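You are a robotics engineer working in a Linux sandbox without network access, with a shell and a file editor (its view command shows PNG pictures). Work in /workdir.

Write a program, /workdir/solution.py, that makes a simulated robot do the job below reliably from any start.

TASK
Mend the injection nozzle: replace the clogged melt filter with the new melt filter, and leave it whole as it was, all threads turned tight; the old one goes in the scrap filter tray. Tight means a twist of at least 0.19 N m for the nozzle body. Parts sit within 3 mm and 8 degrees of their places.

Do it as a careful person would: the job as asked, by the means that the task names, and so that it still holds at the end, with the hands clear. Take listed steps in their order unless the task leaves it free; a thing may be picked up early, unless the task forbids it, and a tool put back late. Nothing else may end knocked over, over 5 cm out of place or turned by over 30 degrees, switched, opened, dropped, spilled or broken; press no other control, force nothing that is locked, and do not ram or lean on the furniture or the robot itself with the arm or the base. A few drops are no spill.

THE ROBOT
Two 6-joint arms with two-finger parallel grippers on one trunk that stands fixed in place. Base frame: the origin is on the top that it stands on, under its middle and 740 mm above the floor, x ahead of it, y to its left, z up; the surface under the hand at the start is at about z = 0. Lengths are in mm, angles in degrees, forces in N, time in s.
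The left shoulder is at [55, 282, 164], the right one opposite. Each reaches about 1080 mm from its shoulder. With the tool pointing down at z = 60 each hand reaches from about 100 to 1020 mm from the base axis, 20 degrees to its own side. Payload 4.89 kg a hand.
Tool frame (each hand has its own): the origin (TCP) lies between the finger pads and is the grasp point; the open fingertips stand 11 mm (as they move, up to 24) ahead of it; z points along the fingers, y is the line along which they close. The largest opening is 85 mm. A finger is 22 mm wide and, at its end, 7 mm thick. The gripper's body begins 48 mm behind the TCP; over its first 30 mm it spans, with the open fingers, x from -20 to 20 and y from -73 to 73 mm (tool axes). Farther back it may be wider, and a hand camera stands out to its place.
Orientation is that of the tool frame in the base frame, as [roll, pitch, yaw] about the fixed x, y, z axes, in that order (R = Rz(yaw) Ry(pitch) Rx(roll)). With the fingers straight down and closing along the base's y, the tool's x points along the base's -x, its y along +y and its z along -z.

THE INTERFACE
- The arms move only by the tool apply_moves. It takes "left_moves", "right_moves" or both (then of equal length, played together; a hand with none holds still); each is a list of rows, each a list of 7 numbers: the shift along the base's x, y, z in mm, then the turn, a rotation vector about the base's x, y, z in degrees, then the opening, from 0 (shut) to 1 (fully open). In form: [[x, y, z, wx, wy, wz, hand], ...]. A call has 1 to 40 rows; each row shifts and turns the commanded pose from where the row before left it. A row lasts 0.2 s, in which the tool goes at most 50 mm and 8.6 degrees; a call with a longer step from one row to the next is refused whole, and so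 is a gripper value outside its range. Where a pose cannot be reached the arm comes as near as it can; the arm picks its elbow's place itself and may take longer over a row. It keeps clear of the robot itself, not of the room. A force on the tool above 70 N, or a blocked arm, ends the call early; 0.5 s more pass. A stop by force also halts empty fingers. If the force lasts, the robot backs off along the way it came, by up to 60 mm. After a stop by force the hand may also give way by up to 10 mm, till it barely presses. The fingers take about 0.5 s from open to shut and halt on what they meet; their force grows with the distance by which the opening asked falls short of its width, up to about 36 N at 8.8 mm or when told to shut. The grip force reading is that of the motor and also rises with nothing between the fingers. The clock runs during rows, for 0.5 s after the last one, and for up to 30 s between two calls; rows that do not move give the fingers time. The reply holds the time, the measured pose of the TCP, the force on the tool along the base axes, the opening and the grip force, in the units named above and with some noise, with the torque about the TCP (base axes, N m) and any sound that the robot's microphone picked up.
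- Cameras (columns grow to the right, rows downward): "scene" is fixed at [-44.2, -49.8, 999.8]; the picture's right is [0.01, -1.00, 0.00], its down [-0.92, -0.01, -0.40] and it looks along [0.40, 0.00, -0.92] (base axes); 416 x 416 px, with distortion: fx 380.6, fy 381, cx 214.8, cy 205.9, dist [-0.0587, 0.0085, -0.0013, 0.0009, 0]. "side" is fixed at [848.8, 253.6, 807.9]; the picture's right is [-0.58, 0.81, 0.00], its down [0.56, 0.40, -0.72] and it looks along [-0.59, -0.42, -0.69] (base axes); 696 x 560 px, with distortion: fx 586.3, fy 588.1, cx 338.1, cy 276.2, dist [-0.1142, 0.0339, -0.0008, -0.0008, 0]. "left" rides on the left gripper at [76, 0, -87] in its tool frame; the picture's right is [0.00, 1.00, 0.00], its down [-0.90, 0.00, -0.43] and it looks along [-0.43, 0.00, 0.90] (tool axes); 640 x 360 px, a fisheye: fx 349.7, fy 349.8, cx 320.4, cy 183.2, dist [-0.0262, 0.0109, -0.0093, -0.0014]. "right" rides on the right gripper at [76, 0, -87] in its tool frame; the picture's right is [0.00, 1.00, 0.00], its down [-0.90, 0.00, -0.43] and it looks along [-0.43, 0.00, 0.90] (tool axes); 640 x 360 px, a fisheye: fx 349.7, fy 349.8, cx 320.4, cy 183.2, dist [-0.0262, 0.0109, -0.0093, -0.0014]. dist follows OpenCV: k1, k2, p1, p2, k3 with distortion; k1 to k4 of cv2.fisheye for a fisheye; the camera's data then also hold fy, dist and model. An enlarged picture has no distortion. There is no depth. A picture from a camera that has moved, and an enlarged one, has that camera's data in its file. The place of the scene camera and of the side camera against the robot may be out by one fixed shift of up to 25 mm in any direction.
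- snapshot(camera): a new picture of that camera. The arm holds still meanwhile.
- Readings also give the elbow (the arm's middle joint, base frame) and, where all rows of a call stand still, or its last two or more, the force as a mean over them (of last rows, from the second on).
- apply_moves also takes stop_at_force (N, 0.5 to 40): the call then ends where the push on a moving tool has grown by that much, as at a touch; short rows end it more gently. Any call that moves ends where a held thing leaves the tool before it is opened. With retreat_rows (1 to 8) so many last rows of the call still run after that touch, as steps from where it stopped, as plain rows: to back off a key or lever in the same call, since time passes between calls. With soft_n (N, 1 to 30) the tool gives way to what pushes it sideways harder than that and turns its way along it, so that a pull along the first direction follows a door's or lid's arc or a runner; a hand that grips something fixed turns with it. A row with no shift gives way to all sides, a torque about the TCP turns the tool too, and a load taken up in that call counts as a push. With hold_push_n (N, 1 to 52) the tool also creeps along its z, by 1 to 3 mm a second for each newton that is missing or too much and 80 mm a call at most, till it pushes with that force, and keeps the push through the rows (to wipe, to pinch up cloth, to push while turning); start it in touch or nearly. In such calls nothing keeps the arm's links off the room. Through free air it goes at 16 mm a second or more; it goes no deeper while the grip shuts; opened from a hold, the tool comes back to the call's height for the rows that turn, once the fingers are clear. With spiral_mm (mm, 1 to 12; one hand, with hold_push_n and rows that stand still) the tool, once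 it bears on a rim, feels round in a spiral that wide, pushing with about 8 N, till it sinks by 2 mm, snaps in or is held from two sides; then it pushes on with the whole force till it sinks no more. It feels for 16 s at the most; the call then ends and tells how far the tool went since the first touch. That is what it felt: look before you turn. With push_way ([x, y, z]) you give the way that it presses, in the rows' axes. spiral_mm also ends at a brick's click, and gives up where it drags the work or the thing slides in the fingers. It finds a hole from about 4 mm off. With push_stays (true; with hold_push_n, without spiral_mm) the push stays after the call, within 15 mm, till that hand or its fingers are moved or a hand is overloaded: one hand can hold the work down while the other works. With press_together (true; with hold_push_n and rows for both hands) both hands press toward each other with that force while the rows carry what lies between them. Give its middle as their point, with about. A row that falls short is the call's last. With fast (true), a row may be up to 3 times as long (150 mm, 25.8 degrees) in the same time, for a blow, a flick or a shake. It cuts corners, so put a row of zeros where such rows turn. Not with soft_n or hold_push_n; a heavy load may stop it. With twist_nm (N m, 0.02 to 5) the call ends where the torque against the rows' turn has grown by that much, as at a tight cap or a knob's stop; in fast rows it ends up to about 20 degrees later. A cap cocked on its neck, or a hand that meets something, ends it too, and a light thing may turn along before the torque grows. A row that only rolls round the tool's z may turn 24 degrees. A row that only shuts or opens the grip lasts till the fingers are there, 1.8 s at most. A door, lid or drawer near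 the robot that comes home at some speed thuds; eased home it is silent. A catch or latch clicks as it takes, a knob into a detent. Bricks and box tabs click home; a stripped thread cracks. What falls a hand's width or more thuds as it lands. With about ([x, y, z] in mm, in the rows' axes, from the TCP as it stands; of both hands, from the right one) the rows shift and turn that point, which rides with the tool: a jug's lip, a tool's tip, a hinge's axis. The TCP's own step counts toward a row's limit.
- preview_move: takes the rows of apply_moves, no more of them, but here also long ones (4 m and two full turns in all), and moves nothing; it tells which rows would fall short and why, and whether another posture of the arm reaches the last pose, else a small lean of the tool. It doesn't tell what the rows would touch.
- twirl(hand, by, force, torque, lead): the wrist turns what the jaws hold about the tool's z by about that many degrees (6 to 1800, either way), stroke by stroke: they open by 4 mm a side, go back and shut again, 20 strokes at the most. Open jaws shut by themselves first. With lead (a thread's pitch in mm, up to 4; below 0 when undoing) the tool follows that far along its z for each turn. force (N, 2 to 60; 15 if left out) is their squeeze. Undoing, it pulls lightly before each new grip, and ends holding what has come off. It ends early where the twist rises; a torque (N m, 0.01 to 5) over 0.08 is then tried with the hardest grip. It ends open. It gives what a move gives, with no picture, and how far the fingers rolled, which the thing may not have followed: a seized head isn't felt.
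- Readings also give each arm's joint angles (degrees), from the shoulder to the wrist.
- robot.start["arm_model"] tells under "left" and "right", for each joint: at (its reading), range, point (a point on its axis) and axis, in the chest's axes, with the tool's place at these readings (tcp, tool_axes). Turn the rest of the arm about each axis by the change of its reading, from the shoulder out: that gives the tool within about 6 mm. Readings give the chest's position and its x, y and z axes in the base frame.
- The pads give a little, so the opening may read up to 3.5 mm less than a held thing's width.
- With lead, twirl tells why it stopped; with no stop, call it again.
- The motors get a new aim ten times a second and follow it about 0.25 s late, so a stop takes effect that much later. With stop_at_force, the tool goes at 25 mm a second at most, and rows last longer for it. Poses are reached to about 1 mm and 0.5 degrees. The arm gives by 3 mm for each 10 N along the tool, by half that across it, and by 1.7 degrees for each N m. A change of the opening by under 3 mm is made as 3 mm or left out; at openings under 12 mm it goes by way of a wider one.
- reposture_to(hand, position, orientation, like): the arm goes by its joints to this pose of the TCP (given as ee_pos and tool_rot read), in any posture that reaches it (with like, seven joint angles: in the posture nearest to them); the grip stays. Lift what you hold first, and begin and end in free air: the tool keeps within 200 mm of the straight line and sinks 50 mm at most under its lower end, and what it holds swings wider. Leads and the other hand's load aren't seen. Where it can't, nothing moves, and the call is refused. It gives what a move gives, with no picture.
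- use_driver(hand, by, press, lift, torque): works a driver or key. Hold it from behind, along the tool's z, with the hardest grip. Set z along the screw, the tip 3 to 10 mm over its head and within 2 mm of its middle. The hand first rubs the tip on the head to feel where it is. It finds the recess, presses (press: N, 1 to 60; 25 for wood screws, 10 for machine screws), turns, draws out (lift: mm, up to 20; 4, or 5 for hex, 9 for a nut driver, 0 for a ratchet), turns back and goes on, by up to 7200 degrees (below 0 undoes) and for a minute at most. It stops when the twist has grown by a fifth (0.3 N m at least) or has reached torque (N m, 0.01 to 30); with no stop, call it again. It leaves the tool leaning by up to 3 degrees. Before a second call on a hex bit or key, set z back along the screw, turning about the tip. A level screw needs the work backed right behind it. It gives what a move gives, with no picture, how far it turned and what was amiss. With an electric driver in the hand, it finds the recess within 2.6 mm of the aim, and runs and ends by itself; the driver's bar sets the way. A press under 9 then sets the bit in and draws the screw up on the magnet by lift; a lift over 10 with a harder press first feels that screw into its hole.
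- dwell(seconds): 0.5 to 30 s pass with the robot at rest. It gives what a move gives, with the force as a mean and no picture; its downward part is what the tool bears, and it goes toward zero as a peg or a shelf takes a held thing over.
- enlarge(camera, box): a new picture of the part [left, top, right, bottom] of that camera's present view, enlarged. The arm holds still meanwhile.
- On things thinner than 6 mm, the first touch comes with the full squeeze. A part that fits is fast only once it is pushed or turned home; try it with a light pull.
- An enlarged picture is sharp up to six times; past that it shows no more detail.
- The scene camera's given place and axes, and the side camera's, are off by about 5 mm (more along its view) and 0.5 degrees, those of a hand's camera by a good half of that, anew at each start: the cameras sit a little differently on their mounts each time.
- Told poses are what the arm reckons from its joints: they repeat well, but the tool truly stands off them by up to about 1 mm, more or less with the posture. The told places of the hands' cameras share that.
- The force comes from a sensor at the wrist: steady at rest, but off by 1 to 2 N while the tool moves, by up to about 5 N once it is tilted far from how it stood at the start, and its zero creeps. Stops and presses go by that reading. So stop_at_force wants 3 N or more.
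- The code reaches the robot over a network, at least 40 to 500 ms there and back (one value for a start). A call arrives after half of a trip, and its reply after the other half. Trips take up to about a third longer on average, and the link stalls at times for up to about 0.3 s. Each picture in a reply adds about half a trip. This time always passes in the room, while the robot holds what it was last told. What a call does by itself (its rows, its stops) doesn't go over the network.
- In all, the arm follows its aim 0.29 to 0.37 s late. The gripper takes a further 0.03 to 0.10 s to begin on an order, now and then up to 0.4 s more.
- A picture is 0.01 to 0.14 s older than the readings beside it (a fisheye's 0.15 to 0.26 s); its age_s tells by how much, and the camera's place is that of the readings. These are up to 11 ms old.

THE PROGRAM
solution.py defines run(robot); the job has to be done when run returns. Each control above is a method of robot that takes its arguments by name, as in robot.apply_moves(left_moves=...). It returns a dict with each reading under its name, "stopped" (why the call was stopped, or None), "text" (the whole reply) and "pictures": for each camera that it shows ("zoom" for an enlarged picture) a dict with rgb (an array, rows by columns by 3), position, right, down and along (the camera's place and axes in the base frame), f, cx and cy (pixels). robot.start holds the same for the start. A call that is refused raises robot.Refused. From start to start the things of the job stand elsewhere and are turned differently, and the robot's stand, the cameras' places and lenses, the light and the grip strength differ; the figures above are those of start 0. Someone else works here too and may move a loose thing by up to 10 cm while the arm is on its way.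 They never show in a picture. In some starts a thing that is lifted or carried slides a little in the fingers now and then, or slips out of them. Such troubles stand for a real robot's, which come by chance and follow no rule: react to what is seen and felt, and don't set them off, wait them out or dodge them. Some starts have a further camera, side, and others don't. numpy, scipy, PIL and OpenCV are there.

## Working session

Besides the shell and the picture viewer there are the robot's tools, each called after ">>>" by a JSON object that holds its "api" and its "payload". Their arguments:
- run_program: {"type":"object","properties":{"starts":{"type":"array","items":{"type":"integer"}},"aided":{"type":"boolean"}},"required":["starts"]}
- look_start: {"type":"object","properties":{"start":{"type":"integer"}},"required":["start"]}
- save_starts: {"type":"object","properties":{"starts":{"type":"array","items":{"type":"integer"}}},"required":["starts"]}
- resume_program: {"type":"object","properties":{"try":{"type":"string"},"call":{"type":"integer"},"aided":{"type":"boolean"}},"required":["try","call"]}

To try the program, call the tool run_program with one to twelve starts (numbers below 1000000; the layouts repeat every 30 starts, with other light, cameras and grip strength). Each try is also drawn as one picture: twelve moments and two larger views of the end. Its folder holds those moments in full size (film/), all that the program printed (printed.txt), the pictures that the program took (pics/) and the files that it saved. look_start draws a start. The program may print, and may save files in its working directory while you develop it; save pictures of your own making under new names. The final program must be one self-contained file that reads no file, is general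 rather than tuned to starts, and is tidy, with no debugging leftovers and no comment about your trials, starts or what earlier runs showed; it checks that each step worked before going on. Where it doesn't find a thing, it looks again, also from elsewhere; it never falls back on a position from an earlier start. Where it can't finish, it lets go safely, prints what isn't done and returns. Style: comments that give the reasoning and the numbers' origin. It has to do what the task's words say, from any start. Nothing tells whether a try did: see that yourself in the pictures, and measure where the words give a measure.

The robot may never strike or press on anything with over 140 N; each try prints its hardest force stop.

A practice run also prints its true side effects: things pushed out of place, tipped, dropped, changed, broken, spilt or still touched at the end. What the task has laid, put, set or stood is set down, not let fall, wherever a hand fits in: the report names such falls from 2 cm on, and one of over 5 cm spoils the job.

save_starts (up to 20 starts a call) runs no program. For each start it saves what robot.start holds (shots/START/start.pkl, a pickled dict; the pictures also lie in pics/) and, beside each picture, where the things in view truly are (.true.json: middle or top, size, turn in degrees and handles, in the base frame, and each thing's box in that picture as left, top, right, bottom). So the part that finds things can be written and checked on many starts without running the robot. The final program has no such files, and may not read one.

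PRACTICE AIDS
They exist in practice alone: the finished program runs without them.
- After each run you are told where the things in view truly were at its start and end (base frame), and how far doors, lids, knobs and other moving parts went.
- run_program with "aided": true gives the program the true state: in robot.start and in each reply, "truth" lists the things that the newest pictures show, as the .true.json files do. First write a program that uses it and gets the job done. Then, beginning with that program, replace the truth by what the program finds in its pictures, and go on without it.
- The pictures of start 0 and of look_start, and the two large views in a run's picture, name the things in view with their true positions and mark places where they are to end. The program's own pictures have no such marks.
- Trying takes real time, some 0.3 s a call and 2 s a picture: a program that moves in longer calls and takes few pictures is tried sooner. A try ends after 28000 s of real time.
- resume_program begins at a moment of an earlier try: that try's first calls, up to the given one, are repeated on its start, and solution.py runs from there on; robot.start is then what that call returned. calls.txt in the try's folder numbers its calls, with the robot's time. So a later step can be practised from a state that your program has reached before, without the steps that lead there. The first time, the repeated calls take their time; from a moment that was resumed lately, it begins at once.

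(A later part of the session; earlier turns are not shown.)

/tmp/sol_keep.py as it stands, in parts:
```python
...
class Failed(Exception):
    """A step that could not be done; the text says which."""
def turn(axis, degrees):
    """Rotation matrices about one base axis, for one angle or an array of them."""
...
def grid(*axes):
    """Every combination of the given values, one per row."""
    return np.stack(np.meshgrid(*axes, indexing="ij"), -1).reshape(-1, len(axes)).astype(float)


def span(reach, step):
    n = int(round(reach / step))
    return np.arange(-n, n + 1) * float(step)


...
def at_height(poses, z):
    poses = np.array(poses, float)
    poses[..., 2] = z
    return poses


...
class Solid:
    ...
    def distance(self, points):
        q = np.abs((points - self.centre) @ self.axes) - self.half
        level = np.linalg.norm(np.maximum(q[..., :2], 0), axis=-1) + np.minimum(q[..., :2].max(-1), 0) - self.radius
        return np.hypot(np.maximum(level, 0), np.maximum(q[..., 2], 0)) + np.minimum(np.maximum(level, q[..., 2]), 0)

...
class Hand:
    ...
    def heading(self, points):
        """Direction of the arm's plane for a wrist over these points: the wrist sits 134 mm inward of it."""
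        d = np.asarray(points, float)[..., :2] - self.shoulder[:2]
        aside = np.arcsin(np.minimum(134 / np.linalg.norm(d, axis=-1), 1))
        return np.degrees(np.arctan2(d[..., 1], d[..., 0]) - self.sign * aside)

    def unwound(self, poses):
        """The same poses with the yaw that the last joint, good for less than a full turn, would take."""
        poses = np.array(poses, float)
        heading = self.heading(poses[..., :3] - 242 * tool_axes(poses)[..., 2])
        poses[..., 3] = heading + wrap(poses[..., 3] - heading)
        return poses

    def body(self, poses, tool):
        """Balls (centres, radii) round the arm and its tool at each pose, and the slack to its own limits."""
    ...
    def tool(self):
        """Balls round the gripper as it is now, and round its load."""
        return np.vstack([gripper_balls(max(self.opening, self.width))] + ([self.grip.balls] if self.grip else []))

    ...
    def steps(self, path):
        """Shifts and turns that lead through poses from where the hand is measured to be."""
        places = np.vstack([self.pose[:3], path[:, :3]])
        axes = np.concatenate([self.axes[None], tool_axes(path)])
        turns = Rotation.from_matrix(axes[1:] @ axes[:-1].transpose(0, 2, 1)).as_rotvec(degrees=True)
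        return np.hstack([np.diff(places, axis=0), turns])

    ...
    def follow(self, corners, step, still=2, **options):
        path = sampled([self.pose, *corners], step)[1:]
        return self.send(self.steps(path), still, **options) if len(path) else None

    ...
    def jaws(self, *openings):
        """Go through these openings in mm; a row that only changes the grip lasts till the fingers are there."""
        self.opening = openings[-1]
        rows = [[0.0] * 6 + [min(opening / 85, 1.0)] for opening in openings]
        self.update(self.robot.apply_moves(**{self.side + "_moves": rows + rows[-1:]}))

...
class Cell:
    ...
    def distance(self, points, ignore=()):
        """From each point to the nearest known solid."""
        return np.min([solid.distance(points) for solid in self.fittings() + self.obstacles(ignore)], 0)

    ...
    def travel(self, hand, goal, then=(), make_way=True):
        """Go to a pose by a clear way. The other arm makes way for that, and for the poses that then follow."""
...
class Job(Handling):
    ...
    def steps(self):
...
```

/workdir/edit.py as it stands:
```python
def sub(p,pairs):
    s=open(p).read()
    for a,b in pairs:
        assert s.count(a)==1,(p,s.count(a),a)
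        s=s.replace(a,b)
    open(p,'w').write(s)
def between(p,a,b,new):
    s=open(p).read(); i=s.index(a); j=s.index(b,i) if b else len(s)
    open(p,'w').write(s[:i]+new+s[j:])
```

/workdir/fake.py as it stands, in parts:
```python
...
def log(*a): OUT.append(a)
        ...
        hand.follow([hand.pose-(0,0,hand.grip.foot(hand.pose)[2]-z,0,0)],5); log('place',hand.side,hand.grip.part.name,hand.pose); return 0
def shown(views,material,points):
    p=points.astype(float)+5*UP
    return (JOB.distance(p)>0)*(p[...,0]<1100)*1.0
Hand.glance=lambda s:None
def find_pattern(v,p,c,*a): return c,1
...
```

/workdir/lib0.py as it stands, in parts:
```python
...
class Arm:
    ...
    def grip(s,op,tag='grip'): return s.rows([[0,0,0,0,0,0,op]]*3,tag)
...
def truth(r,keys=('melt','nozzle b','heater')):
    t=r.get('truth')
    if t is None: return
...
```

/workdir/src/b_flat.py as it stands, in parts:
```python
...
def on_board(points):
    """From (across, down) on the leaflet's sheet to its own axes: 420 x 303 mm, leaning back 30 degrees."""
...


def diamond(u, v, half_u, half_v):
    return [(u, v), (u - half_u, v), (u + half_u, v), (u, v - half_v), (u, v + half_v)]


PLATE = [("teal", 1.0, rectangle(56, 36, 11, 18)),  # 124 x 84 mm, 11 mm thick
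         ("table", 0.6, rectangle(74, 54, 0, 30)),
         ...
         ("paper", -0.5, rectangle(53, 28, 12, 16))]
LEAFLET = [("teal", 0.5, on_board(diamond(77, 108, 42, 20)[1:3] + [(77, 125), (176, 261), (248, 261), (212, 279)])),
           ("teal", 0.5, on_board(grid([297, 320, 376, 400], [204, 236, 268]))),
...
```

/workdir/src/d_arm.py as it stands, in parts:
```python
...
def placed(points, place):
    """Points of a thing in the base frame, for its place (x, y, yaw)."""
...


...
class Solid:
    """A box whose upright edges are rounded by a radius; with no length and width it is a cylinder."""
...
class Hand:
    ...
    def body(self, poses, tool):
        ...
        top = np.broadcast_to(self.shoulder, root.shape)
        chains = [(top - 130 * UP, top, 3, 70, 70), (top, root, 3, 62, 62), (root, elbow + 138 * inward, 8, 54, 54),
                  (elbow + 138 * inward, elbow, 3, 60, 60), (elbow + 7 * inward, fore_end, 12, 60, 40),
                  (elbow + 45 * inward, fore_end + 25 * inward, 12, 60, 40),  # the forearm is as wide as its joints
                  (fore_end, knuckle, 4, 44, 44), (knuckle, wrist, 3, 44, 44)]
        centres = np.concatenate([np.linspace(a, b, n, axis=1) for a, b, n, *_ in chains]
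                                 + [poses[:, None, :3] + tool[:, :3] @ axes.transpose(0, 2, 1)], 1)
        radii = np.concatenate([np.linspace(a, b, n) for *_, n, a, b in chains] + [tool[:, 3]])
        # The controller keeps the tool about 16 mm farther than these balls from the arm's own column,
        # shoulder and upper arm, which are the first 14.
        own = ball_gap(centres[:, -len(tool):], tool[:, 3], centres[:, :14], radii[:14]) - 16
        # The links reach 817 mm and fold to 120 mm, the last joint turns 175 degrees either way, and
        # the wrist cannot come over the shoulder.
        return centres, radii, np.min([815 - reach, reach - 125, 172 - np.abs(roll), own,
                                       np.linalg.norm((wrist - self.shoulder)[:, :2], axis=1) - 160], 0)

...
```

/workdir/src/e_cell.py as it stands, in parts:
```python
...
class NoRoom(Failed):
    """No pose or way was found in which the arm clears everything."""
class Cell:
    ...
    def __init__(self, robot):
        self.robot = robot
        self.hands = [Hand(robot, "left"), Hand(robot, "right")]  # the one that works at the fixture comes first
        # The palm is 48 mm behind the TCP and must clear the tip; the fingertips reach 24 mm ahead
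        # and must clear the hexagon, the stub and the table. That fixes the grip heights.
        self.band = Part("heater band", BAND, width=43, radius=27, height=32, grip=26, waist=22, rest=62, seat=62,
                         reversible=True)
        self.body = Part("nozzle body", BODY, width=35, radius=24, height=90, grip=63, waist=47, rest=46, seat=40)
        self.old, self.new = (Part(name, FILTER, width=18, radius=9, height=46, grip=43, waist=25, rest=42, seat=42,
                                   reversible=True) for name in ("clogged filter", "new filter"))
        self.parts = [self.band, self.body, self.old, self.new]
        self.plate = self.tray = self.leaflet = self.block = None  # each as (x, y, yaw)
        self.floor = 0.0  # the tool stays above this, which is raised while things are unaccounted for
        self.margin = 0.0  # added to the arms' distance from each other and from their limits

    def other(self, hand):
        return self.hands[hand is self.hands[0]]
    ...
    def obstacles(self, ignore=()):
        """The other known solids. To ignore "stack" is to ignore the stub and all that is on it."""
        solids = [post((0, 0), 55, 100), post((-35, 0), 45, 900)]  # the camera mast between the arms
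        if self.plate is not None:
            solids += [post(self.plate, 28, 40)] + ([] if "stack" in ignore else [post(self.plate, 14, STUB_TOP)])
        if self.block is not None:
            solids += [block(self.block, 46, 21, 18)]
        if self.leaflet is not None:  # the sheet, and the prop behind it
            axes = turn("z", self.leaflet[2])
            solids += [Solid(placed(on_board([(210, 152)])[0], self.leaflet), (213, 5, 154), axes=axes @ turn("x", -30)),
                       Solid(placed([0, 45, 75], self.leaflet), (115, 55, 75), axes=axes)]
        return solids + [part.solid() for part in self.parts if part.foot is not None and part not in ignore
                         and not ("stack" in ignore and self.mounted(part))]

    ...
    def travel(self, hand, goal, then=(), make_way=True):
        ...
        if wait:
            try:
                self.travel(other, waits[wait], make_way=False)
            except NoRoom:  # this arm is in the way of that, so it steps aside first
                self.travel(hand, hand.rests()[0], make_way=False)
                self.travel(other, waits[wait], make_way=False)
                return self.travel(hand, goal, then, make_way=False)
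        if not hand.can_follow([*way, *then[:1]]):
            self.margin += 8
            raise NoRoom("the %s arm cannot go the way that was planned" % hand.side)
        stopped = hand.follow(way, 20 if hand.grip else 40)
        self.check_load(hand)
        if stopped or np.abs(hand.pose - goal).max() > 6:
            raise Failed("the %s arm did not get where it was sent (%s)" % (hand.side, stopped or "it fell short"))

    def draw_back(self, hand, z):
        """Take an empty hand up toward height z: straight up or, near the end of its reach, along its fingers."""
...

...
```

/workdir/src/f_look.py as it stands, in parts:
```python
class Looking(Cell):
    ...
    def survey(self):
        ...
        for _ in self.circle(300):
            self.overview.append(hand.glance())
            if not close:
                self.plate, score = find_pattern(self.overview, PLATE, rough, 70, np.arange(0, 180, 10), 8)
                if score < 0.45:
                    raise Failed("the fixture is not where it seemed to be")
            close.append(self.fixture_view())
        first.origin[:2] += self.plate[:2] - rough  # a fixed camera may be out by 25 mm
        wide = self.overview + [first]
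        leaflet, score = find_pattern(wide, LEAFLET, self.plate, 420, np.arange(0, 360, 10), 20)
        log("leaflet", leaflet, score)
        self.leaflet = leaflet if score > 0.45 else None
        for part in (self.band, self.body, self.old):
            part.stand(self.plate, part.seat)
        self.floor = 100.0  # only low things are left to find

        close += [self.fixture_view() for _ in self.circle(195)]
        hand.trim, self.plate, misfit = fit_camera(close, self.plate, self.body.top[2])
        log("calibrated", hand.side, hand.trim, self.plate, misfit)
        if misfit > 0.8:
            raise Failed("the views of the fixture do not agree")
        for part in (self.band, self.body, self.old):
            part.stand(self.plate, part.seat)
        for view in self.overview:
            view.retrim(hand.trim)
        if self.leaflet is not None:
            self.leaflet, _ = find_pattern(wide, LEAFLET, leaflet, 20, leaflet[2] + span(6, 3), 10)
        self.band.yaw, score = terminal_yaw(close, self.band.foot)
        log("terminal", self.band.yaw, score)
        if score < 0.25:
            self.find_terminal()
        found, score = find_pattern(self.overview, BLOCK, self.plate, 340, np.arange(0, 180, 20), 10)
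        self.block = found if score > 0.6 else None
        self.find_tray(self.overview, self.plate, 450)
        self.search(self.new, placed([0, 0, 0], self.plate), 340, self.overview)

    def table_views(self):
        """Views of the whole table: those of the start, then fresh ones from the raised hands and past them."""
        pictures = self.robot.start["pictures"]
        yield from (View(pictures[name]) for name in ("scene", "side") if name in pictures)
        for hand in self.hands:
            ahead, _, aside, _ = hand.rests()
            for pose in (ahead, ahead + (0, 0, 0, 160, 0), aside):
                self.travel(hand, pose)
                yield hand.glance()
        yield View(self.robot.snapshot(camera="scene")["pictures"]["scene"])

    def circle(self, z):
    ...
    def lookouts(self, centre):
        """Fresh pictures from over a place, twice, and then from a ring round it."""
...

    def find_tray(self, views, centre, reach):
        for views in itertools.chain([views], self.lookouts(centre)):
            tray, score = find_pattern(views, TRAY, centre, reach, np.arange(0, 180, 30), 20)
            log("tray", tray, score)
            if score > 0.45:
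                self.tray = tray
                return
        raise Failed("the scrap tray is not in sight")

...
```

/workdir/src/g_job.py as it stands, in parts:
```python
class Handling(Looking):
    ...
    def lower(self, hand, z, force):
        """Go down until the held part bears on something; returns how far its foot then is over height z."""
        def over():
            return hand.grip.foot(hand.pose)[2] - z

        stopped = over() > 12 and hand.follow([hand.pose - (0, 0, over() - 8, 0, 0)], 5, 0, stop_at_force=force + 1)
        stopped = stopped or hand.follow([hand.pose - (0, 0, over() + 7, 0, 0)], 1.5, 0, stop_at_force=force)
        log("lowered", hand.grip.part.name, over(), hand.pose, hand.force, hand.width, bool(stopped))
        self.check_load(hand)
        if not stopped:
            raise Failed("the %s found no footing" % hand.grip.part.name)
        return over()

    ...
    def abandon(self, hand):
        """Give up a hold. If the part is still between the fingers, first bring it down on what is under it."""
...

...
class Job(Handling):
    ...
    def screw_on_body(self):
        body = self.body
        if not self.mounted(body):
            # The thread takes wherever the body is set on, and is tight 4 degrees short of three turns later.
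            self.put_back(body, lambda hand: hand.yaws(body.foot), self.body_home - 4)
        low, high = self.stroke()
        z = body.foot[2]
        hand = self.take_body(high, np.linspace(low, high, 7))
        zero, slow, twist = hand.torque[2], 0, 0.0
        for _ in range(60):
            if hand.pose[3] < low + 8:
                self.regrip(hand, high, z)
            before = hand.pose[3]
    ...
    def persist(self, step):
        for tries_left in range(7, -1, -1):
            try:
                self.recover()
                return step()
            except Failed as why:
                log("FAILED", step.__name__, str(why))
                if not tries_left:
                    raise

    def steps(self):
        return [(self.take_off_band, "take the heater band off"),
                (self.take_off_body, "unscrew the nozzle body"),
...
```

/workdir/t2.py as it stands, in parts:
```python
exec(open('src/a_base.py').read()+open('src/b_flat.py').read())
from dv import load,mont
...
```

```bash
cd /workdir && cat src/c_round.py; grep -n "hexagon\|do up\|tight\|took nozzle\|lowered nozzle\|spiral" runs/020_start4/log.txt | cut -c1-170
```

```text
# Round parts are known by their outlines, since polished metal takes on the colours around it.

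class Outline:
    """The edges that a turned part shows.

    rings: (radius, height over the foot, facing), facing +1 or -1 for a rim that is seen whole from the
    top or from the foot, and 0 for one of which only the near half shows. walls: pairs of (radius, height).
    """

    def __init__(self, rings, walls=(), count=20):
        angles = (np.arange(count) + 0.5) * 2 * np.pi / count
        rows = [(r, h, a, facing, 0, 0) for r, h, facing in rings for a in angles]
        rows += [(r, h, side, 0, 1, (b[0] - a[0]) / (b[1] - a[1])) for a, b in walls for side in (-1, 1)
                 for r, h in np.linspace(a, b, max(3, (b[1] - a[1]) // 4))]
        self.radius, self.height, self.angle, self.facing, wall, self.flare = np.array(rows, np.float32).T
        self.wall = wall > 0

    def score(self, view, feet, axes, blur):
        """Mean agreement (-1 to 1) of the picture's edges with the part, for each foot and axis; blur in mm."""
        feet, axes = (np.array(a, np.float32) for a in np.broadcast_arrays(feet, axes))
        blur *= view.scale(feet.mean(0) + axes.mean(0) * self.height.max())
        return np.concatenate([self.agreement(view, feet[i:i + 4000], axes[i:i + 4000], blur)
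                               for i in range(0, len(feet), 4000)])

    def agreement(self, view, feet, axes, blur):
        sight = view.origin.astype(np.float32) - feet
        above = (sight * axes).sum(1, keepdims=True)
        near = sight - above * axes
        away = np.linalg.norm(near, axis=1, keepdims=True) + 1e-6
        near /= away
        side = np.cross(axes, near)
        grazing = (self.radius + self.flare * (above - self.height)) / away  # cosine of a wall's outline
        angle = np.where(self.wall, self.angle * np.arccos(np.clip(grazing, -1, 1)), self.angle)
        cos, sin = np.cos(angle)[..., None], np.sin(angle)[..., None]
        axes, near, side = axes[:, None], near[:, None], side[:, None]
        outward = cos * near + sin * side
        points = feet[:, None] + self.height[:, None] * axes + self.radius[:, None] * outward
        tangents = np.where(self.wall[:, None], axes + self.flare[:, None] * outward, cos * side - sin * near)
        agreement, clear = view.along_edges(points, tangents, blur)
        seen = np.where(self.wall, np.abs(grazing) < 0.7,
                        (cos[..., 0] * away > self.radius) | (self.facing * (above - self.height) > 0))
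        # What is out of sight is left out, but can make up only a third of the whole.
        clear *= seen
        return (agreement * clear).sum(1) / np.maximum(clear.sum(1), 0.67 * seen.sum(1) + 1)

    def find(self, view, foot, reach):
        """Foot of the standing part within reach of a guess, at the same height, and its score."""
        def score(feet, blur=0.3):
            return self.score(view, feet, UP, blur)

        feet = foot + grid(span(reach, 1), span(reach, 1), [0])
        return max((climb(score, guess, (0.5, 0.5, 0), 3) for guess in peaks(feet, score(feet, 0.6), 4, 2.5)),
                   key=lambda found: found[1])


class Part:
    """One of the loose parts, in mm. It is gripped across its width, with the TCP at height grip over its foot,
    or round its waist when it lies. On the fixture its foot drops to height rest, and ends at height seat.

    A pose of a part is (x, y, z of its middle, compass direction and elevation of its axis).
    """

    def __init__(self, name, outlines, width, radius, height, grip, waist, rest, seat, reversible=False):
        self.name, (self.upright, self.side_on) = name, outlines
        self.width, self.radius, self.height = width, radius, height
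        self.grip, self.waist, self.rest, self.seat, self.reversible = grip, waist, rest, seat, reversible
        self.foot = None  # None while it is held or lost
        self.lost_at = None
        self.axis = UP
        self.yaw = 0.0

    def stand(self, xy, z):
        self.foot, self.axis = np.array([xy[0], xy[1], z], float), UP

    @property
    def top(self):
        return self.foot + self.height * self.axis

    @property
    def lying(self):
        return self.axis[2] < 0.95

    @property
    def middle(self):
        return self.foot + self.height / 2 * self.axis

    def solid(self):
        toward, lean = bearing(self.axis)
        return Solid(self.middle, (0, 0, self.height / 2), self.radius, turn("z", toward) @ turn("y", lean))

    def feet_and_axes(self, poses):
        toward, up = np.radians(poses[..., 3]), np.radians(poses[..., 4])
        axes = np.stack([np.cos(up) * np.cos(toward), np.cos(up) * np.sin(toward), np.sin(up)], -1)
        return poses[..., :3] - axes * self.height / 2, axes

    def scores(self, views, poses, blur):
        """Fit of poses, all standing or all lying, to each view."""
        feet, axes = self.feet_and_axes(poses)
        if poses[0, 4] == 90:
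            return np.array([self.upright.score(view, feet, axes, blur) for view in views])
        # Any straight edge looks like a side of a lying part. But its back mirrors the ceiling, not the table.
        spine = feet[:, None] + axes[:, None] * np.linspace(0.1, 0.9, 7)[:, None] * self.height
        return np.array([self.side_on.score(view, feet, axes, blur) * shown([view], "foreign", spine).mean(1)
                         for view in views])

    def fit(self, views, middle, propped):
        """The pose within about 15 mm of a guess that explains close-ups from two sides best, and its score.

        A part stands or lies flat on the table, unless it may be propped up on something.
        """
        compass = np.arange(0, 360, 15)
        kinds = [([(0, 90)], self.height / 2, (0, 0), 0), (grid(compass, [0]), self.width / 2, (2, 0.4), 0)]
        if propped:  # more freedom always fits a little better, hence the handicap
            kinds.append((grid(compass, [15, 35, 55]), None, (2, 2), 0.06))
        found = []
        for slants, height, slack, handicap in kinds:
            spots = (middle + grid(span(15, 5), span(15, 5), span(10, 5)) if propped
                     else at_height(middle + grid(span(18, 2), span(18, 2), [0]), height))
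            poses = np.array([(*spot, *slant) for spot in spots for slant in slants])
            scores = self.scores(views, poses, 2).mean(0)
            for half in (poses[:, 3] < 180, poses[:, 3] >= 180):  # end for end, the body looks much alike
                for pose in peaks(poses[half], scores[half], 3, 4) if half.any() else []:
                    for step, blur in ((2.5, 1.6), (1.5, 1.0), (0.8, 0.5), (0.8, 0.5), (0.4, 0.3))[not propped:]:
                        pose, _ = climb(lambda poses: self.scores(views, poses, blur).mean(0), pose,
                                        np.array([1, 1, 1 if propped else 0.5, *slack]) * step, 1)
                    found.append((pose, self.scores(views, pose[None], 0.3).min() - handicap))
        return max(found, key=lambda pair: pair[1])


TIP = Outline([(1.05, 90, 1), (3.4, 90, 1), (7.5, 84, 1)])
BODY = (Outline([(1.05, 90, 1), (3.4, 90, 1), (7.5, 84, 1), (17.5, 66, 0)], [((17.5, 26), (17.5, 62))]),
        Outline([(7.5, 84, 0), (17.5, 66, 0), (21.5, 0, -1)], [((17.5, 26), (17.5, 64)), ((17, 67), (4, 89))]))
BAND = [Outline([(21.4, 32, 1), (18.6, 32, 1), (21.5, 0.5, -1)], [((21.5, 3), (21.5, 29))])] * 2
FILTER = (Outline([(8, 46, 1), (9, 45, 1), (9, 1, -1)], [((9, 5), (9, 42))]),  # lying, it shows its ribs too
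          Outline([(9, 45, 0), (9, 1, 0)], [((r, 7), (r, 39)) for r in (4, 8.5)], count=32))
SCREWS = grid([-52, 52], [-32, 32], [12.8])  # middles of the black heads in the plate's corners


def screw_centre(view, guess):
    """Pixel of a corner screw, the patch that is not teal, or None where it is hidden."""
    u, v = np.meshgrid(span(8.5, 0.2), span(8.5, 0.2))
    radius = np.hypot(u, v)
    centre = np.array(guess, float)
    for _ in range(4):
        uv = view.pixels(centre + np.dstack([u, v, 0 * u]))
        redness = cv2.GaussianBlur(view.read(view.colour("redness"), uv), (0, 0), 1.5)
        paint, head = np.median(redness[(radius > 6.5) & (radius < 8.5)]), np.median(redness[radius < 3.5])
        if head - paint < 0.15 or view.read(view.clear, uv).min() < 1:
            return None
        patch = ramp((redness - paint) / (head - paint), 0.35, 0.65) * (radius < 7.5)
        centre[:2] += (patch * u).sum() / patch.sum(), (patch * v).sum() / patch.sum()
    if not 60 < patch.sum() * 0.04 < 105 or patch[radius > 6.5].mean() > 0.06:  # a 10 mm head covers 79 mm2
        return None
    return view.pixels(centre)


def fit_camera(views, plate, tip_height):
    """Camera correction and plate pose that explain the screws, and the tip, in close-ups from several poses."""
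    sightings = []
    for view in views:
        rough, _ = find_pattern([view], SCREWED, plate, 14, plate[2] + span(6, 2), 2)
        sightings += [(view, screw, screw_centre(view, guess)) for screw, guess in zip(SCREWS, placed(SCREWS, rough))]
        if tip_height:
            foot, score = TIP.find(view, np.array([*rough[:2], tip_height - 90]), 8)
            sightings.append((view, tip_height * UP, view.pixels(foot + 90 * UP) if score > 0.3 else None))
    sightings = [s for s in sightings if s[2] is not None]

    def misfit(x):
        for view in views:
            view.retrim(x[:6])
        points = placed([point for _, point, _ in sightings], x[6:])
        return np.array([(view.pixels(p) - uv) / view.scale(p) for (view, _, uv), p in zip(sightings, points)])

    if len(sightings) < 10:
        raise Failed("the fixture's screws cannot be made out")
    # Sightings are good to about 0.2 mm; a hand camera sits some 4 mm and 0.3 degrees off its told place.
    prior = np.array([4, 4, 6, 0.35, 0.35, 0.35])

    def errors(x):
        return np.concatenate([misfit(x).ravel() / 0.2, x[:6] / prior])

    def slopes(x):  # over wide steps, since the projection is in single precision
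        return np.column_stack([(errors(x + step) - errors(x - step)) / 0.1 for step in 0.05 * np.eye(9)])

    x = least_squares(errors, np.concatenate([np.zeros(6), plate]), slopes, loss="soft_l1").x
    return x[:6], x[6:], float(np.median(np.linalg.norm(misfit(x), axis=1)))


def terminal_yaw(views, foot):
    """Direction of the white terminal on a band that stands at foot, and how clearly it shows."""
    poses = grid([foot[0]], [foot[1]], np.arange(0, 360, 1.0))
    pattern = [("white", 1.0, grid([23, 25.5], [-4, -2, 0, 2, 4], [foot[2] + 23])),
               ("white", -1.0, grid([23, 25.5], [-10, -8, 8, 10], [foot[2] + 23]))]
    scores = pattern_score(views, pattern, poses)
    scores = np.convolve(np.tile(scores, 3), np.hanning(13) / 6, "same")[360:720]
    return float(np.argmax(scores)), float(scores.max())


def hexagon_yaw(view, foot):
    """Direction (0 to 60) of a corner of the upright body's hexagon, and how clearly it shows."""
    yaws = np.arange(0, 60, 0.5)
    faces = turn("z", yaws[:, None] + 30 + 60 * np.arange(6))
    spots = grid([20.5], [-9, -6, -3, 0, 3, 6, 9], [0.5, 21.5])  # a face is 23.7 mm wide and 22 mm high
    points = foot + spots @ faces.swapaxes(-1, -2)
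    tangents = np.broadcast_to(faces[..., None, :, 1], points.shape)
    agreement, clear = view.along_edges(*(a.reshape(len(yaws), -1, 3) for a in (points, tangents)), 0.5 * view.scale(foot))
    # Faces that are turned to the camera show both edges, those at the sides only the upper one.
    facing = ((view.origin - points) * faces[..., None, :, 0]).sum(-1) / np.linalg.norm((view.origin - foot)[:2])
    seen = clear * ramp(facing + 0.8 * (spots[:, 2] > 1), 0.1, 0.4).reshape(len(yaws), -1)
    scores = (agreement * seen).sum(1) / (seen.sum(1) + 1)
    scores = np.convolve(np.tile(scores, 3), np.hanning(13) / 6, "same")[len(yaws):-len(yaws)]
    return float(yaws[np.argmax(scores)]), float(scores.max())
30:#48 t=87 hexagon 59.50 0.60 was 0.00   TRUE [250.0, 10.0, 85.0] yaw -90.0 tilt 0
31:#51 t=95 took nozzle body 34.80 [0.1 1.4 0.4 0.1 0. ] [1.2 5.9 1.3]
33:#56 t=110 took nozzle body 34.80 [ 0.1  1.6 -0.3  0.2  0.2] [1.6 5.1 0.7]
35:#61 t=128 took nozzle body 34.80 [ 0.9  1.3  0.6 -0.1  0.2] [1.2 5.3 0.6]
37:#66 t=143 took nozzle body 34.50 [ 0.2  1.4  0.2 -0.3  0.3] [0.4 4.1 0.5]
42:#73 t=166 lowered nozzle body -0.41 [340.3 -96.6  62.8  26.6   0.1] [-0.1  0.  -4.5] 34.50 True
44:#76 t=171 hexagon 35.00 0.58 was 43.20   TRUE [340.0, -97.0, 45.0] yaw -54.0 tilt 0
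62:#107 t=245 spiral 0.21 [-1.   3.4  0.2  1.5  0.9] [-4.2 -9.4  2.4]
67:#114 t=254 hexagon 35.00 0.58 was 35.00   TRUE [340.0, -97.0, 45.0] yaw -54.0 tilt 0
68:#117 t=263 took nozzle body 34.50 [ 0.1 -0.5  0.6  0.1  0.1] [-0.9  0.5  1.6]
71:#124 t=277 lowered nozzle body 11.80 [249.9   8.1 121.4 -12.8  -0.1] [ 0.3 -0.1 -2.5] 34.50 True
74:#125 t=281 spiral 0.40 [-0.4  1.5  0.4 -0.   0.4] [ 0.1  0.  -2.4]
76:#128 t=286 hexagon 57.50 0.64 was 55.50   TRUE [250.0, 10.0, 91.0] yaw -92.0 tilt 0
79:#132 t=293 hexagon 58.00 0.57 was 57.50   TRUE [250.0, 10.0, 91.0] yaw -92.0 tilt 0
80:#136 t=303 took nozzle body 34.50 [ 0.3  0.1  0.3 -0.2  0.1] [-0.3  0.   0.6]
81:#137 t=313 do up 0 299.80 [ 251.6    9.6  107.8 -198.     0.5] [ 1.1 -3.3  0.8] [-0.  -0.1  0. ] 0.00
82:#141 t=322 took nozzle body 34.80 [ 0.4 -0.2  0.3 -0.1  0.2] [-0.4  0.8  3.2]
83:#142 t=329 do up 0 599.50 [ 252.1    9.5  106.  -197.8    0.5] [-0.5 -0.7  0. ] [-0.1 -0.1  0. ] 0.00
84:#146 t=338 took nozzle body 34.80 [0.4 0.1 0.1 0.1 0.1] [0.  0.2 0.3]
85:#147 t=345 do up 0 899.90 [ 251.7    9.6  104.1 -198.3    0.3] [ 1.2 -2.5  0.4] [-0.2 -0.   0.1] 0.00
86:#152 t=356 took nozzle body 34.50 [ 0.4  0.3 -0.1  0.   0.1] [-0.2 -0.1  0.1]
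87:#153 t=362 do up 1 1063.70 [249.7  11.4 103.1 -61.8  -0. ] [0.2 0.3 0.1] [ 0.   0.  -0.1] 0.00
88:#154 t=364 do up 2 1067.60 [249.8  11.5 103.1 -65.7   0. ] [-0.2 -0.1  0.2] [ 0.  -0.1  0.2] 0.19
89:#155 t=366 do up 3 1072.60 [249.9  11.6 103.1 -70.7  -0. ] [ 0.  -0.3  0.2] [ 0.  -0.   0.3] 0.29
91:#158 t=371 hexagon 8.00 0.59 was 5.40   TRUE [250.0, 10.0, 85.0] yaw -82.0 tilt 0
92:#158 t=371 tight 0.30
117:#196 t=471 spiral -1.59 [-2.3  2.  -1.6 -2.8 -1.1] [ -1.3 -14.1   8. ]
```

```bash
cd /workdir && for r in runs/020_start*; do echo $r $(grep "hexagon" $r/log.txt | awk '{print $4"/"$(NF-2)}' | tr '\n' ' ') $(grep tight $r/log.txt | awk '{print $4}'); done; cat fakeall.py; cat build.sh
```

```text
runs/020_start1 0.50/-90.0 47.50/-42.0 47.00/-42.0 57.00/-92.0 58.00/-92.0 7.00/-83.0 0.28
runs/020_start10 59.50/-90.0 43.00/-47.0 47.50/-42.0 47.00/-42.0 56.00/87.0 57.00/87.0 2.50/93.0 0.29
runs/020_start11 0.00/90.0 26.50/117.0 26.50/117.0 56.00/86.0 56.50/86.0 3.00/93.0 0.31
runs/020_start14 0.50/-90.0 6.00/-24.0
runs/020_start18 59.00/-90.0 9.50/-19.0 8.50/-19.0 52.50/-97.0 54.00/-97.0 2.50/-88.0 0.36
runs/020_start2
runs/020_start3 0.00/-90.0 0.00/-30.0 59.00/-30.0 55.50/-94.0 55.50/-94.0 3.00/-87.0 0.29
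runs/020_start4 59.50/-90.0 35.00/-54.0 35.00/-54.0 57.50/-92.0 58.00/-92.0 8.00/-82.0 0.30
runs/020_start6 59.50/-90.0 27.50/-62.0 27.50/-62.0 54.00/-95.0 55.00/-95.0 59.00/-90.0 0.35
runs/020_start7 0.50/90.0 42.50/132.0 42.50/132.0 56.50/86.0 56.50/86.0 58.50/89.0 0.34
runs/020_start8
runs/020_start9 0.00/-90.0 28.50/-61.0 28.50/-61.0 57.50/-93.0 58.00/-93.0 3.00/-87.0 0.34
import sys
sys.argv,args=sys.argv[:1],sys.argv[1:]
import fake
for n in range(int(args[0]),30,2): fake.one(n)
#!/bin/sh
# ./build.sh [extra files]; with no extra files the log lines are stripped
cd /workdir/src
if [ -z "$1" ]; then cat a_base.py b_flat.py c_round.py d_arm.py e_cell.py f_look.py g_job.py | grep -v '^ *log(' > ../solution.py
else cat a_base.py b_flat.py c_round.py d_arm.py e_cell.py f_look.py g_job.py "$@" > ../solution.py; fi
python3 -m py_compile ../solution.py
```

```bash
cd /workdir && python3 - <<'E'
from edit import *
sub('src/d_arm.py',[('''        # The controller keeps the tool about 16 mm farther than''','''        # The controller keeps the tool up to 29 mm farther than'''),
('radii[:14]) - 16','radii[:14]) - 24'),
('''        # The links reach 817 mm and fold to 120 mm, the last joint turns 175 degrees either way, and
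        # the wrist cannot come over the shoulder.''','''        # The links reach 817 mm, and fold until the wrist is 155 mm from the shoulder. The last joint
        # turns 175 degrees either way, and the wrist cannot come over the shoulder.'''),
('reach - 125','reach - 155')])
sub('src/e_cell.py',[('''# the sheet, and the prop behind it''','''# the sheet, its prop, and a wide berth round its top edge for the forearm'''),
('''                       Solid(placed([0, 45, 75], self.leaflet), (115, 55, 75), axes=axes)]''','''                       Solid(placed([0, 45, 75], self.leaflet), (115, 55, 75), axes=axes),
                       Solid(placed(on_board([(210, 0)])[0], self.leaflet), (0, 0, 220), 28, axes @ turn("y", 90))]'''),
('''            self.margin += 8
''','')])
between('src/b_flat.py','LEAFLET = [','\n\ndef shown','''DRAWINGS = on_board(np.vstack([[(35, 108), (119, 108), (77, 125), (176, 261), (248, 261), (212, 279)],
                               grid([297, 320, 376, 400], [204, 236, 268])]))  # the pictures of the teal plate
LEAFLET = [("teal", 0.3, DRAWINGS), ("paper", -0.4, DRAWINGS),
           ("paper", 0.8, on_board(np.vstack([grid([12, 142, 275], [55, 110, 160, 215, 285]),
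                                              grid([408], [75, 115, 155]), grid([60, 170, 250], [190]),
                                              grid([310, 370], [15, 294]), grid([100, 180], [65])]))),
           ("paper", -0.3, on_board(np.vstack([grid([-12, 432], np.linspace(20, 290, 6)),
                                               grid(np.linspace(10, 410, 8), [-14, 320])]))),
           ("table", 0.3, on_board(grid(np.linspace(10, 410, 8), [325])))]
''')
sub('src/b_flat.py',[('''def diamond(u, v, half_u, half_v):
    return [(u, v), (u - half_u, v), (u + half_u, v), (u, v - half_v), (u, v + half_v)]


''','')])
sub('src/f_look.py',[('''        wide = self.overview + [first]
        leaflet, score = find_pattern(wide, LEAFLET, self.plate, 420, np.arange(0, 360, 10), 20)
        log("leaflet", leaflet, score)
        self.leaflet = leaflet if score > 0.45 else None
''','''        self.find_leaflet(first)
'''),
('''        if self.leaflet is not None:
            self.leaflet, _ = find_pattern(wide, LEAFLET, leaflet, 20, leaflet[2] + span(6, 3), 10)
''',''),
('''    def find_tray(self''','''    def find_leaflet(self, fixed):
        """The leaflet is only an obstacle: if it shows from nowhere, there is none in the way."""
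        views = list(self.overview)
        for more in itertools.chain([[]], self.lookouts(self.plate)):
            views += more
            leaflet, score = max((find_pattern(some, LEAFLET, self.plate, 420, np.arange(0, 360, 10), 20)
                                  for some in (views + [fixed], views)),  # an arm may hide it from the fixed camera
                                 key=lambda found: found[1])
            log("leaflet", leaflet, score)
            if score > 0.55:
                self.leaflet = leaflet
                return

    def find_tray(self''')])
sub('src/g_job.py',[('''        if not stopped:
            raise Failed("the %s found no footing" % hand.grip.part.name)
''','''        if not stopped and abs(over()) > 2.5:
            raise NoRoom("the %s found no footing" % hand.grip.part.name)
'''),
('is tight 4 degrees short','is tight some 7 degrees short'),('self.body_home - 4','self.body_home - 7'),
('''        for tries_left in range(7, -1, -1):
''','''        self.margin = 0.0
        for tries_left in range(7, -1, -1):
'''),
('''                if not tries_left:
                    raise
''','''                if not tries_left:
                    raise
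                if isinstance(why, NoRoom):  # plan differently next time
                    self.margin = (self.margin + 8) % 24
'''),
('''        for hand in self.hands:
            if hand.grip:
                self.abandon(hand)
        with contextlib.suppress(Failed):
            for hand in self.hands:
                self.draw_back(hand, 200)
''','''        self.floor = self.margin = 0.0
        for hand in self.hands:
            with contextlib.suppress(Failed, self.robot.Refused):
                if hand.grip:
                    self.abandon(hand)
                self.draw_back(hand, 200)
''')])
E
sed -n '/^DRAWINGS/,/^def shown/p' src/b_flat.py; cat fake.py; (python3 fakeall.py 0 > /tmp/f0.txt 2>&1 &) ; (python3 fakeall.py 1 > /tmp/f1.txt 2>&1 &)
```

```text
DRAWINGS = on_board(np.vstack([[(35, 108), (119, 108), (77, 125), (176, 261), (248, 261), (212, 279)],
                               grid([297, 320, 376, 400], [204, 236, 268])]))  # the pictures of the teal plate
LEAFLET = [("teal", 0.3, DRAWINGS), ("paper", -0.4, DRAWINGS),
           ("paper", 0.8, on_board(np.vstack([grid([12, 142, 275], [55, 110, 160, 215, 285]),
                                              grid([408], [75, 115, 155]), grid([60, 170, 250], [190]),
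                                              grid([310, 370], [15, 294]), grid([100, 180], [65])]))),
           ("paper", -0.3, on_board(np.vstack([grid([-12, 432], np.linspace(20, 290, 6)),
                                               grid(np.linspace(10, 410, 8), [-14, 320])]))),
           ("table", 0.3, on_board(grid(np.linspace(10, 410, 8), [325])))]


def shown(views, material, points):
"""Planner test: kinematic fake robot, vision replaced by the truth."""
import sys,pickle,time,numpy as np
from dv import things
src=''.join(open(f'/workdir/src/{f}.py').read() for f in ('a_base','b_flat','c_round','d_arm','e_cell','f_look','g_job'))
exec(src)
np.set_printoptions(precision=0,suppress=True,linewidth=200)
OUT=[]
def log(*a): OUT.append(a)
class Fake:
    class Refused(Exception): pass
    def __init__(s,n):
        s.start=pickle.load(open(f'/workdir/shots/{n}/start.pkl','rb')); s.r={k:v for k,v in s.start.items() if k!='pictures'}; s.r['stopped']=None; s.rows=0; s.calls=0
    def apply_moves(s,**kw):
        side='left' if 'left_moves' in kw else 'right'; s.calls+=1
        p=np.array(s.r[side+'_ee_pos'],float); R=Rotation.from_euler('xyz',s.r[side+'_tool_rot'],degrees=True)
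        for row in kw[side+'_moves']:
            assert np.linalg.norm(row[:3])<=50 and (np.linalg.norm(row[3:6])<=8.6 or (abs(row[5])<=24 and row[3]==row[4]==0)),row
            p+=row[:3]; R=Rotation.from_rotvec(row[3:6],degrees=True)*R; s.rows+=1
        s.r[side+'_ee_pos']=p; s.r[side+'_tool_rot']=R.as_euler('xyz',degrees=True)
        s.r[side+'_width']=row[6]*85 if row[6]>0 else s.next_width
        s.r[side+'_wrist_torque']=[0,0,0.4 if row[6]==0 and 'twist_nm' not in kw and len(kw[side+'_moves'])==6 else 0]
        s.turned=getattr(s,'turned',0)-(sum(r[5] for r in kw[side+'_moves']) if 'twist_nm' in kw else 0)
        s.r['stopped']='twist' if 'twist_nm' in kw and s.turned>1000 else None
        return dict(s.r)
    def preview_move(s,**kw): return {'text':'ok'}
class TableView:
    pass
class J(Job):
    def __init__(s,robot,T,moved):
        super().__init__(robot); s.T=T; s.moved=moved
    def survey(s):
        T=s.T; s.floor=280
        s.plate=np.array([*T['nozzle body']['centre'][:2],T['nozzle body']['yaw']],float)
        tray=np.array([*T['scrap']['top'][:2],T['scrap']['yaw']],float); tray[:2]+=s.moved[2:]
        middle=(s.plate[:2]+tray[:2])/2
        s.hands.sort(key=lambda hand: np.linalg.norm(middle + (0, 80) - hand.shoulder[:2]))
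        list(s.circle(300)); L=T['nozzle leaflet']
        s.leaflet=np.array([*L['centre'][:2],L['yaw']],float); s.leaflet=np.array([*placed([0,7,0],s.leaflet)[:2],L['yaw']])
        for part in (s.band,s.body,s.old): part.stand(s.plate,part.seat)
        s.floor=100; list(s.circle(195)); s.tray=tray; s.band.yaw=T['heater band']['yaw']-90
        s.new.stand(np.add(T['new melt filter']['centre'][:2],s.moved[:2]),0)
        s.look_at(s.new.top,(90,150,240)); s.floor=0; s.overview=[None]
        global JOB; JOB=s
        s.block=np.array([*(s.plate[:2]+((-10,-200) if s.plate[0]<500 else (10,200))),90])
    def measure(s,hand,part): return True
    def shut_on(s,hand,part,grasp):
        s.robot.next_width=part.width; log('grasp',hand.side,part.name,grasp); return super().shut_on(hand,part,grasp)
    def lower(s,hand,z,force):
        hand.follow([hand.pose-(0,0,hand.grip.foot(hand.pose)[2]-z,0,0)],5); log('place',hand.side,hand.grip.part.name,hand.pose); return 0
def shown(views,material,points):
    p=points.astype(float)+5*UP
    return (JOB.distance(p)>0)*(p[...,0]<1100)*1.0
Hand.glance=lambda s:None
def find_pattern(v,p,c,*a): return c,1
def pattern_score(*a): return [1]
def one(n,moved=np.zeros(4),verbose=False):
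    OUT.clear(); r=Fake(n); j=J(r,things(n),moved); t=time.time(); res='ok'
    try:
        for step in [j.find_things]+[s for s,_ in j.steps()]: j.persist(step)
    except Failed as e: res='FAIL '+str(e)
    tr=[o for o in OUT if o[0]=='travel']
    print(n,moved if moved.any() else '',res,j.hands[0].side,'rows',r.rows,'cpu %.0f'%(time.time()-t),'min room %.0f'%min(o[4] for o in tr),'max tries',max(o[8] for o in tr),'waits',sum(o[10]>0 for o in tr),
          'tilts',[int(round(o[3][4])) for o in OUT if o[0]=='place'],[o[1:] for o in OUT if o[0]=='FAILED'][:3],flush=True)
    if verbose:
        for o in OUT:
            if o[0] not in('undo','do up','took','lifted'): print('   ',*[('%.0f'%x if isinstance(x,float) else x) for x in o])
if __name__=='__main__':
    for n in (map(int,sys.argv[1:]) if len(sys.argv)>1 else range(30)): one(n,verbose=len(sys.argv)>1)
```

```bash
sleep 570; cat /tmp/f0.txt /tmp/f1.txt | cut -c1-260
```

```text
0  ok left rows 1000 cpu 19 min room 9 max tries 20 waits 0 tilts [0, 0, 0, 10, 0, 0] []
2  ok left rows 984 cpu 18 min room 9 max tries 14 waits 0 tilts [0, 0, 0, 0, 0, 0] []
4  ok left rows 975 cpu 18 min room 9 max tries 20 waits 0 tilts [0, 0, 0, 0, 0, 0] []
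6  ok left rows 985 cpu 20 min room 8 max tries 18 waits 0 tilts [0, 0, 0, 20, 0, 0] []
8  ok left rows 995 cpu 18 min room 9 max tries 20 waits 1 tilts [0, 0, 0, 0, 0, 0] []
10  ok left rows 991 cpu 17 min room 9 max tries 20 waits 1 tilts [0, 0, 0, 0, 0, 0] []
12  ok left rows 1028 cpu 17 min room 9 max tries 20 waits 0 tilts [0, 0, 0, 0, 0, 0] []
14  ok left rows 996 cpu 19 min room 9 max tries 20 waits 1 tilts [0, 0, 0, 0, 0, 0] []
16  ok left rows 977 cpu 15 min room 9 max tries 18 waits 0 tilts [0, 0, 0, 0, 0, 0] []
18  ok left rows 1018 cpu 14 min room 9 max tries 64 waits 1 tilts [0, 0, 0, 0, 0, 0] []
20  ok left rows 1008 cpu 15 min room 9 max tries 20 waits 1 tilts [0, 0, 0, 0, 0, 0] []
22  ok left rows 979 cpu 15 min room 9 max tries 20 waits 0 tilts [0, 0, 0, 0, 0, 0] []
24  ok left rows 973 cpu 14 min room 9 max tries 18 waits 0 tilts [0, 0, 0, 0, 0, 0] []
26  ok left rows 975 cpu 14 min room 9 max tries 19 waits 0 tilts [0, 0, 0, 0, 0, 0] []
28  ok left rows 979 cpu 14 min room 9 max tries 17 waits 0 tilts [0, 0, 0, 0, 0, 0] []
1  ok left rows 972 cpu 18 min room 9 max tries 18 waits 0 tilts [0, 0, 0, 0, 0, 0] []
3  ok left rows 968 cpu 17 min room 9 max tries 20 waits 0 tilts [0, 0, 0, 10, 0, 0] []
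5  ok left rows 1069 cpu 20 min room 9 max tries 26 waits 1 tilts [0, 0, 50, 0, 0, 0] []
7  FAIL the clogged filter cannot be taken as it has to be left rows 1766 cpu 337 min room 9 max tries 20 waits 0 tilts [0, 0, 0, 0, 0, 0, 0, 0, 0, 0, 0, 0, 0, 0, 0, 0, 0, 0, 0, 0, 0, 0, 0, 0, 0, 0, 0, 0, 0, 0, 0, 0, 0, 0] [('scrap_old_filter', 'the clogged fi
9  ok left rows 973 cpu 15 min room 9 max tries 17 waits 0 tilts [0, 0, 0, 0, 0, 0] []
11  FAIL neither hand reaches the new filter left rows 556 cpu 72 min room -37 max tries 371 waits 1 tilts [0, 0, 30, 50] [('fit_new_filter', 'neither hand reaches the new filter'), ('fit_new_filter', 'neither hand reaches the new filter'), ('fit_new_filter', 
13  ok left rows 1034 cpu 18 min room 9 max tries 31 waits 0 tilts [0, 0, 50, 30, 0, 0] []
```

```bash
cd /workdir && cat src/z_res.py; cat resume.txt; cat src/x1.py | head -40
```

```text
# ---- resume from a saved state
import json
def _load(f):
    c = json.load(open(f.replace('.png', '.json')))
    for k in ('position', 'right', 'down', 'along'): c[k] = np.array(c[k], float)
    c['rgb'] = cv2.imread(f)[:, :, ::-1].copy(); return c
def _run(robot):
    run_dir, n = open('/workdir/resume.txt').read().split()[:2]; n = int(n); run_dir = '/workdir/runs/' + run_dir
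    now = robot.start
    robot.start = pickle.load(open('/workdir/shots/%d/start.pkl' % (int(run_dir.split('start')[1]) % 30), 'rb'))
    for side in ('left', 'right'): robot.start['pictures'][side] = _load(run_dir + '/pics/000_%s.png' % side)
    job = Job(robot); robot.n = n
    if os.path.exists(run_dir + '/states.pkl'):
        S = pickle.load(open(run_dir + '/states.pkl', 'rb'))[n]
        job.__dict__.update(S['job'])
        for p, d in zip(job.parts, S['parts']): p.__dict__.update(d)
        job.hands.sort(key=lambda h: h.side != S['hands'][0][0]['side'])
        for h, (d, g) in zip(job.hands, S['hands']):
            h.__dict__.update(d); h.update(now)
            if g:
                h.grip = Grip.__new__(Grip); h.grip.__dict__.update(g[1]); h.grip.part = [p for p in job.parts if p.name == g[0]][0]
        job.overview = []
        for data, o, a, c in pickle.load(open(run_dir + '/overview.pkl', 'rb')):
            v = View(data); v.origin, v.axes, v.clear = o, a, c; job.overview.append(v)
        first = S['step']
    else:
        import glob
        L = pickle.load(open(run_dir + '/log.pkl', 'rb'))
        F = [f for f in sorted(glob.glob(run_dir + '/pics/*.png'), key=lambda f: int(f.split('/')[-1].split('_')[0])) if '/000_' not in f]
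        e = [e for e in L if e['n'] > n][0]
        job.plate, job.tray, job.leaflet = e['plate'], e['tray'], e['leaflet']
        for p in job.parts: p.foot, p.axis, p.yaw = e['parts'][p.name]
        job.hands.sort(key=lambda h: h.side != e['side'])
        for h in job.hands: h.update(now)
        h = job.hands[0]; h.trim = e['trim']; h.opening = 85
        job.overview = [View(_load(f), h.trim) for f, x in zip(F, L) if x['name'] == 'snapshot'][:3]
        job.block = find_pattern(job.overview, BLOCK, job.plate, 340, np.arange(0, 180, 20), 10)[0]
        for p in job.parts:
            if p.foot is None: p.lost_at = at_height(h.pose[:3], 0); first = 'screw_on_body' if p is job.body else 'fit_new_filter'
        T = [x for x in L if x['trim'].any()][0]['parts']; job.band_home = job.body_home = T['heater band'][2]
    steps = [s for s, _ in job.steps()]; steps = steps[[s.__name__ for s in steps].index(first):]
    exec(' '.join(open('/workdir/resume.txt').read().split(' ', 2)[2:]), globals(), locals())
    try:
        for step in steps: job.persist(step)
    except Failed as why:
        print('Not done:', why)
014_start5 101 
_grasps = Job.grasps
def only_flipped(self, hand, part, tilts=TILTS, _grasps=_grasps):
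    P = _grasps(self, hand, part, tilts)
    if part.lying and abs(part.foot[1] - 445) < 30:
        top = -tool_axes(P)[:, :, 2] @ np.array([0.63, 0.78, 0])
        P = P[top < -0.1]
    return P
Job.grasps = only_flipped

import pickle
np.set_printoptions(precision=1, suppress=True, linewidth=200)
def run(robot):
    st = pickle.load(open('/workdir/shots/14/start.pkl', 'rb'))
    robot.start['pictures'] = st['pictures']
    job = Job(robot); L, R = job.hands
    for h in job.hands:
        h.lens_frame = Rotation.from_euler('xyz', st[h.side + '_tool_rot'], degrees=True).as_matrix(), np.array(st[h.side + '_ee_pos'])
    L.trim = np.array([1.39, 0.77, 4.32, -0.02, -0.11, -0.02]); job.plate = np.array([199, 10.7, 90])
    print(L.pose, L.width, R.pose, robot.start['text'])
    L.jaws(60); r = robot.dwell(seconds=3); print(r['text'][-300:])
    L.line(np.array([*L.pose[:2], 200, L.pose[3], 0]))
    r = robot.snapshot(camera='left'); T = {t['name']: t for t in r['truth']}; print(T.get('new melt filter'))
    r = robot.snapshot(camera='scene'); T.update({t['name']: t for t in r['truth']}); print(T.get('new melt filter'))
    c = np.array(T['new melt filter']['centre'])
    job.travel(L, np.array([c[0], c[1], 200, L.pose[3], 0]))
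    for yaw in (-150, -60, 30):
        job.travel(L, np.array([c[0] + 10, c[1], 140, yaw, 0])); L.glance(); L.close_up([c], 40)
    job.travel(L, np.array([250, 0, 250, 0., 0]))
    rng = np.random.default_rng(0); out = []
    for rest in R.rests():
        job.travel(R, rest); print('rest', R.pose)
        n = 0
        while n < 45:
            g = L.unwound([rng.uniform(0, 500), rng.uniform(-450, 350), rng.uniform(40, 330), rng.uniform(-180, 180), rng.choice([0, 0, 20, -20])])
            P = sampled([L.pose, g], 12)
            job.plate = None
            rm = job.room(L, P, 60)
            if not (-15 < rm[-1] < 45 and rm[-1] <= rm.min() + 1 and L.body(P, 60)[2].min() > -15): continue
            n += 1
            w = Rotation.from_matrix(tool_axes(g) @ L.axes.T).as_rotvec(degrees=True)
            A = tool_axes(np.linspace(L.pose, g, 5))
            rows = [[*((g - L.pose)[:3] / 4), *Rotation.from_matrix(A[i + 1] @ A[i].T).as_rotvec(degrees=True), 60 / 85] for i in range(4)]
            r = robot.preview_move(left_moves=[[float(x) for x in row] for row in rows])
            out.append((R.pose.copy(), g, rm[-1], r['text'], {k: v for k, v in r.items() if k not in ('text', 'pictures', 'truth')}))
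    pickle.dump(out, open('probe.pkl', 'wb'))
```

```bash
cd /workdir && cat > resume.txt <<'E'
020_start11 27 
def probe(job, robot):
    h = job.hands[0]; h.jaws(30); out = []
    def leaf():
        r = robot.snapshot(camera='scene'); t = robot.truth['nozzle leaflet']
        return np.array([*t['centre'][:2], t['yaw']], float)
    def gap(pose, lf):
        c, r, s = h.body(np.array([pose]), h.tool())
        e = Solid(placed(on_board([(210, 0)])[0], lf), (0, 0, 210), 0, turn('z', lf[2]) @ turn('y', 90))
        d = e.distance(c[0]) - r
        return d[17:41].min(), d[41:].min(), s[0]
    for x, y, tilt in ((730, 250, 0), (690, 280, 0), (770, 290, 0), (820, 290, 20), (900, 290, 30), (980, 280, 40), (720, 120, 0), (1000, 100, 30)):
        lf = leaf(); job.leaflet = lf
        pose = h.unwound([x, y, 200, 0, 0]); pose[3] = h.heading(pose) + 165; pose[4] = tilt
        zs = [z for z in range(250, 28, -1) if min(gap(at_height(pose, z), lf)[:2]) < 32]
        if not zs: print('no', x, y, tilt, gap(at_height(pose, 30), lf), file=FULL); continue
        try: job.travel(h, at_height(pose, zs[0] + 25))
        except Failed as e: print('fail', e, file=FULL); continue
        h.follow([at_height(pose, zs[0])], 10)
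        hit = False
        while h.pose[2] > 32 and not hit and gap(h.pose, lf)[0] > -15:
            h.follow([at_height(pose, h.pose[2] - 3)], 3, 1)
            hit = 'leant' in robot.last['text']
        print('PROBE', x, y, tilt, h.pose, hit, np.array(gap(h.pose, lf)), lf, [l for l in robot.last['text'].split('\n') if 'leant' in l], file=FULL); FULL.flush()
        out.append((h.pose.copy(), hit, lf, robot.last['left_joint angles'], robot.last['left_elbow']))
        h.follow([at_height(h.pose, 200)], 10)
    pickle.dump(out, open('probe.pkl', 'wb'))
probe(job, robot); steps.clear()
E
./build.sh z_dev.py z_res.py
```

```text
(no output)
```

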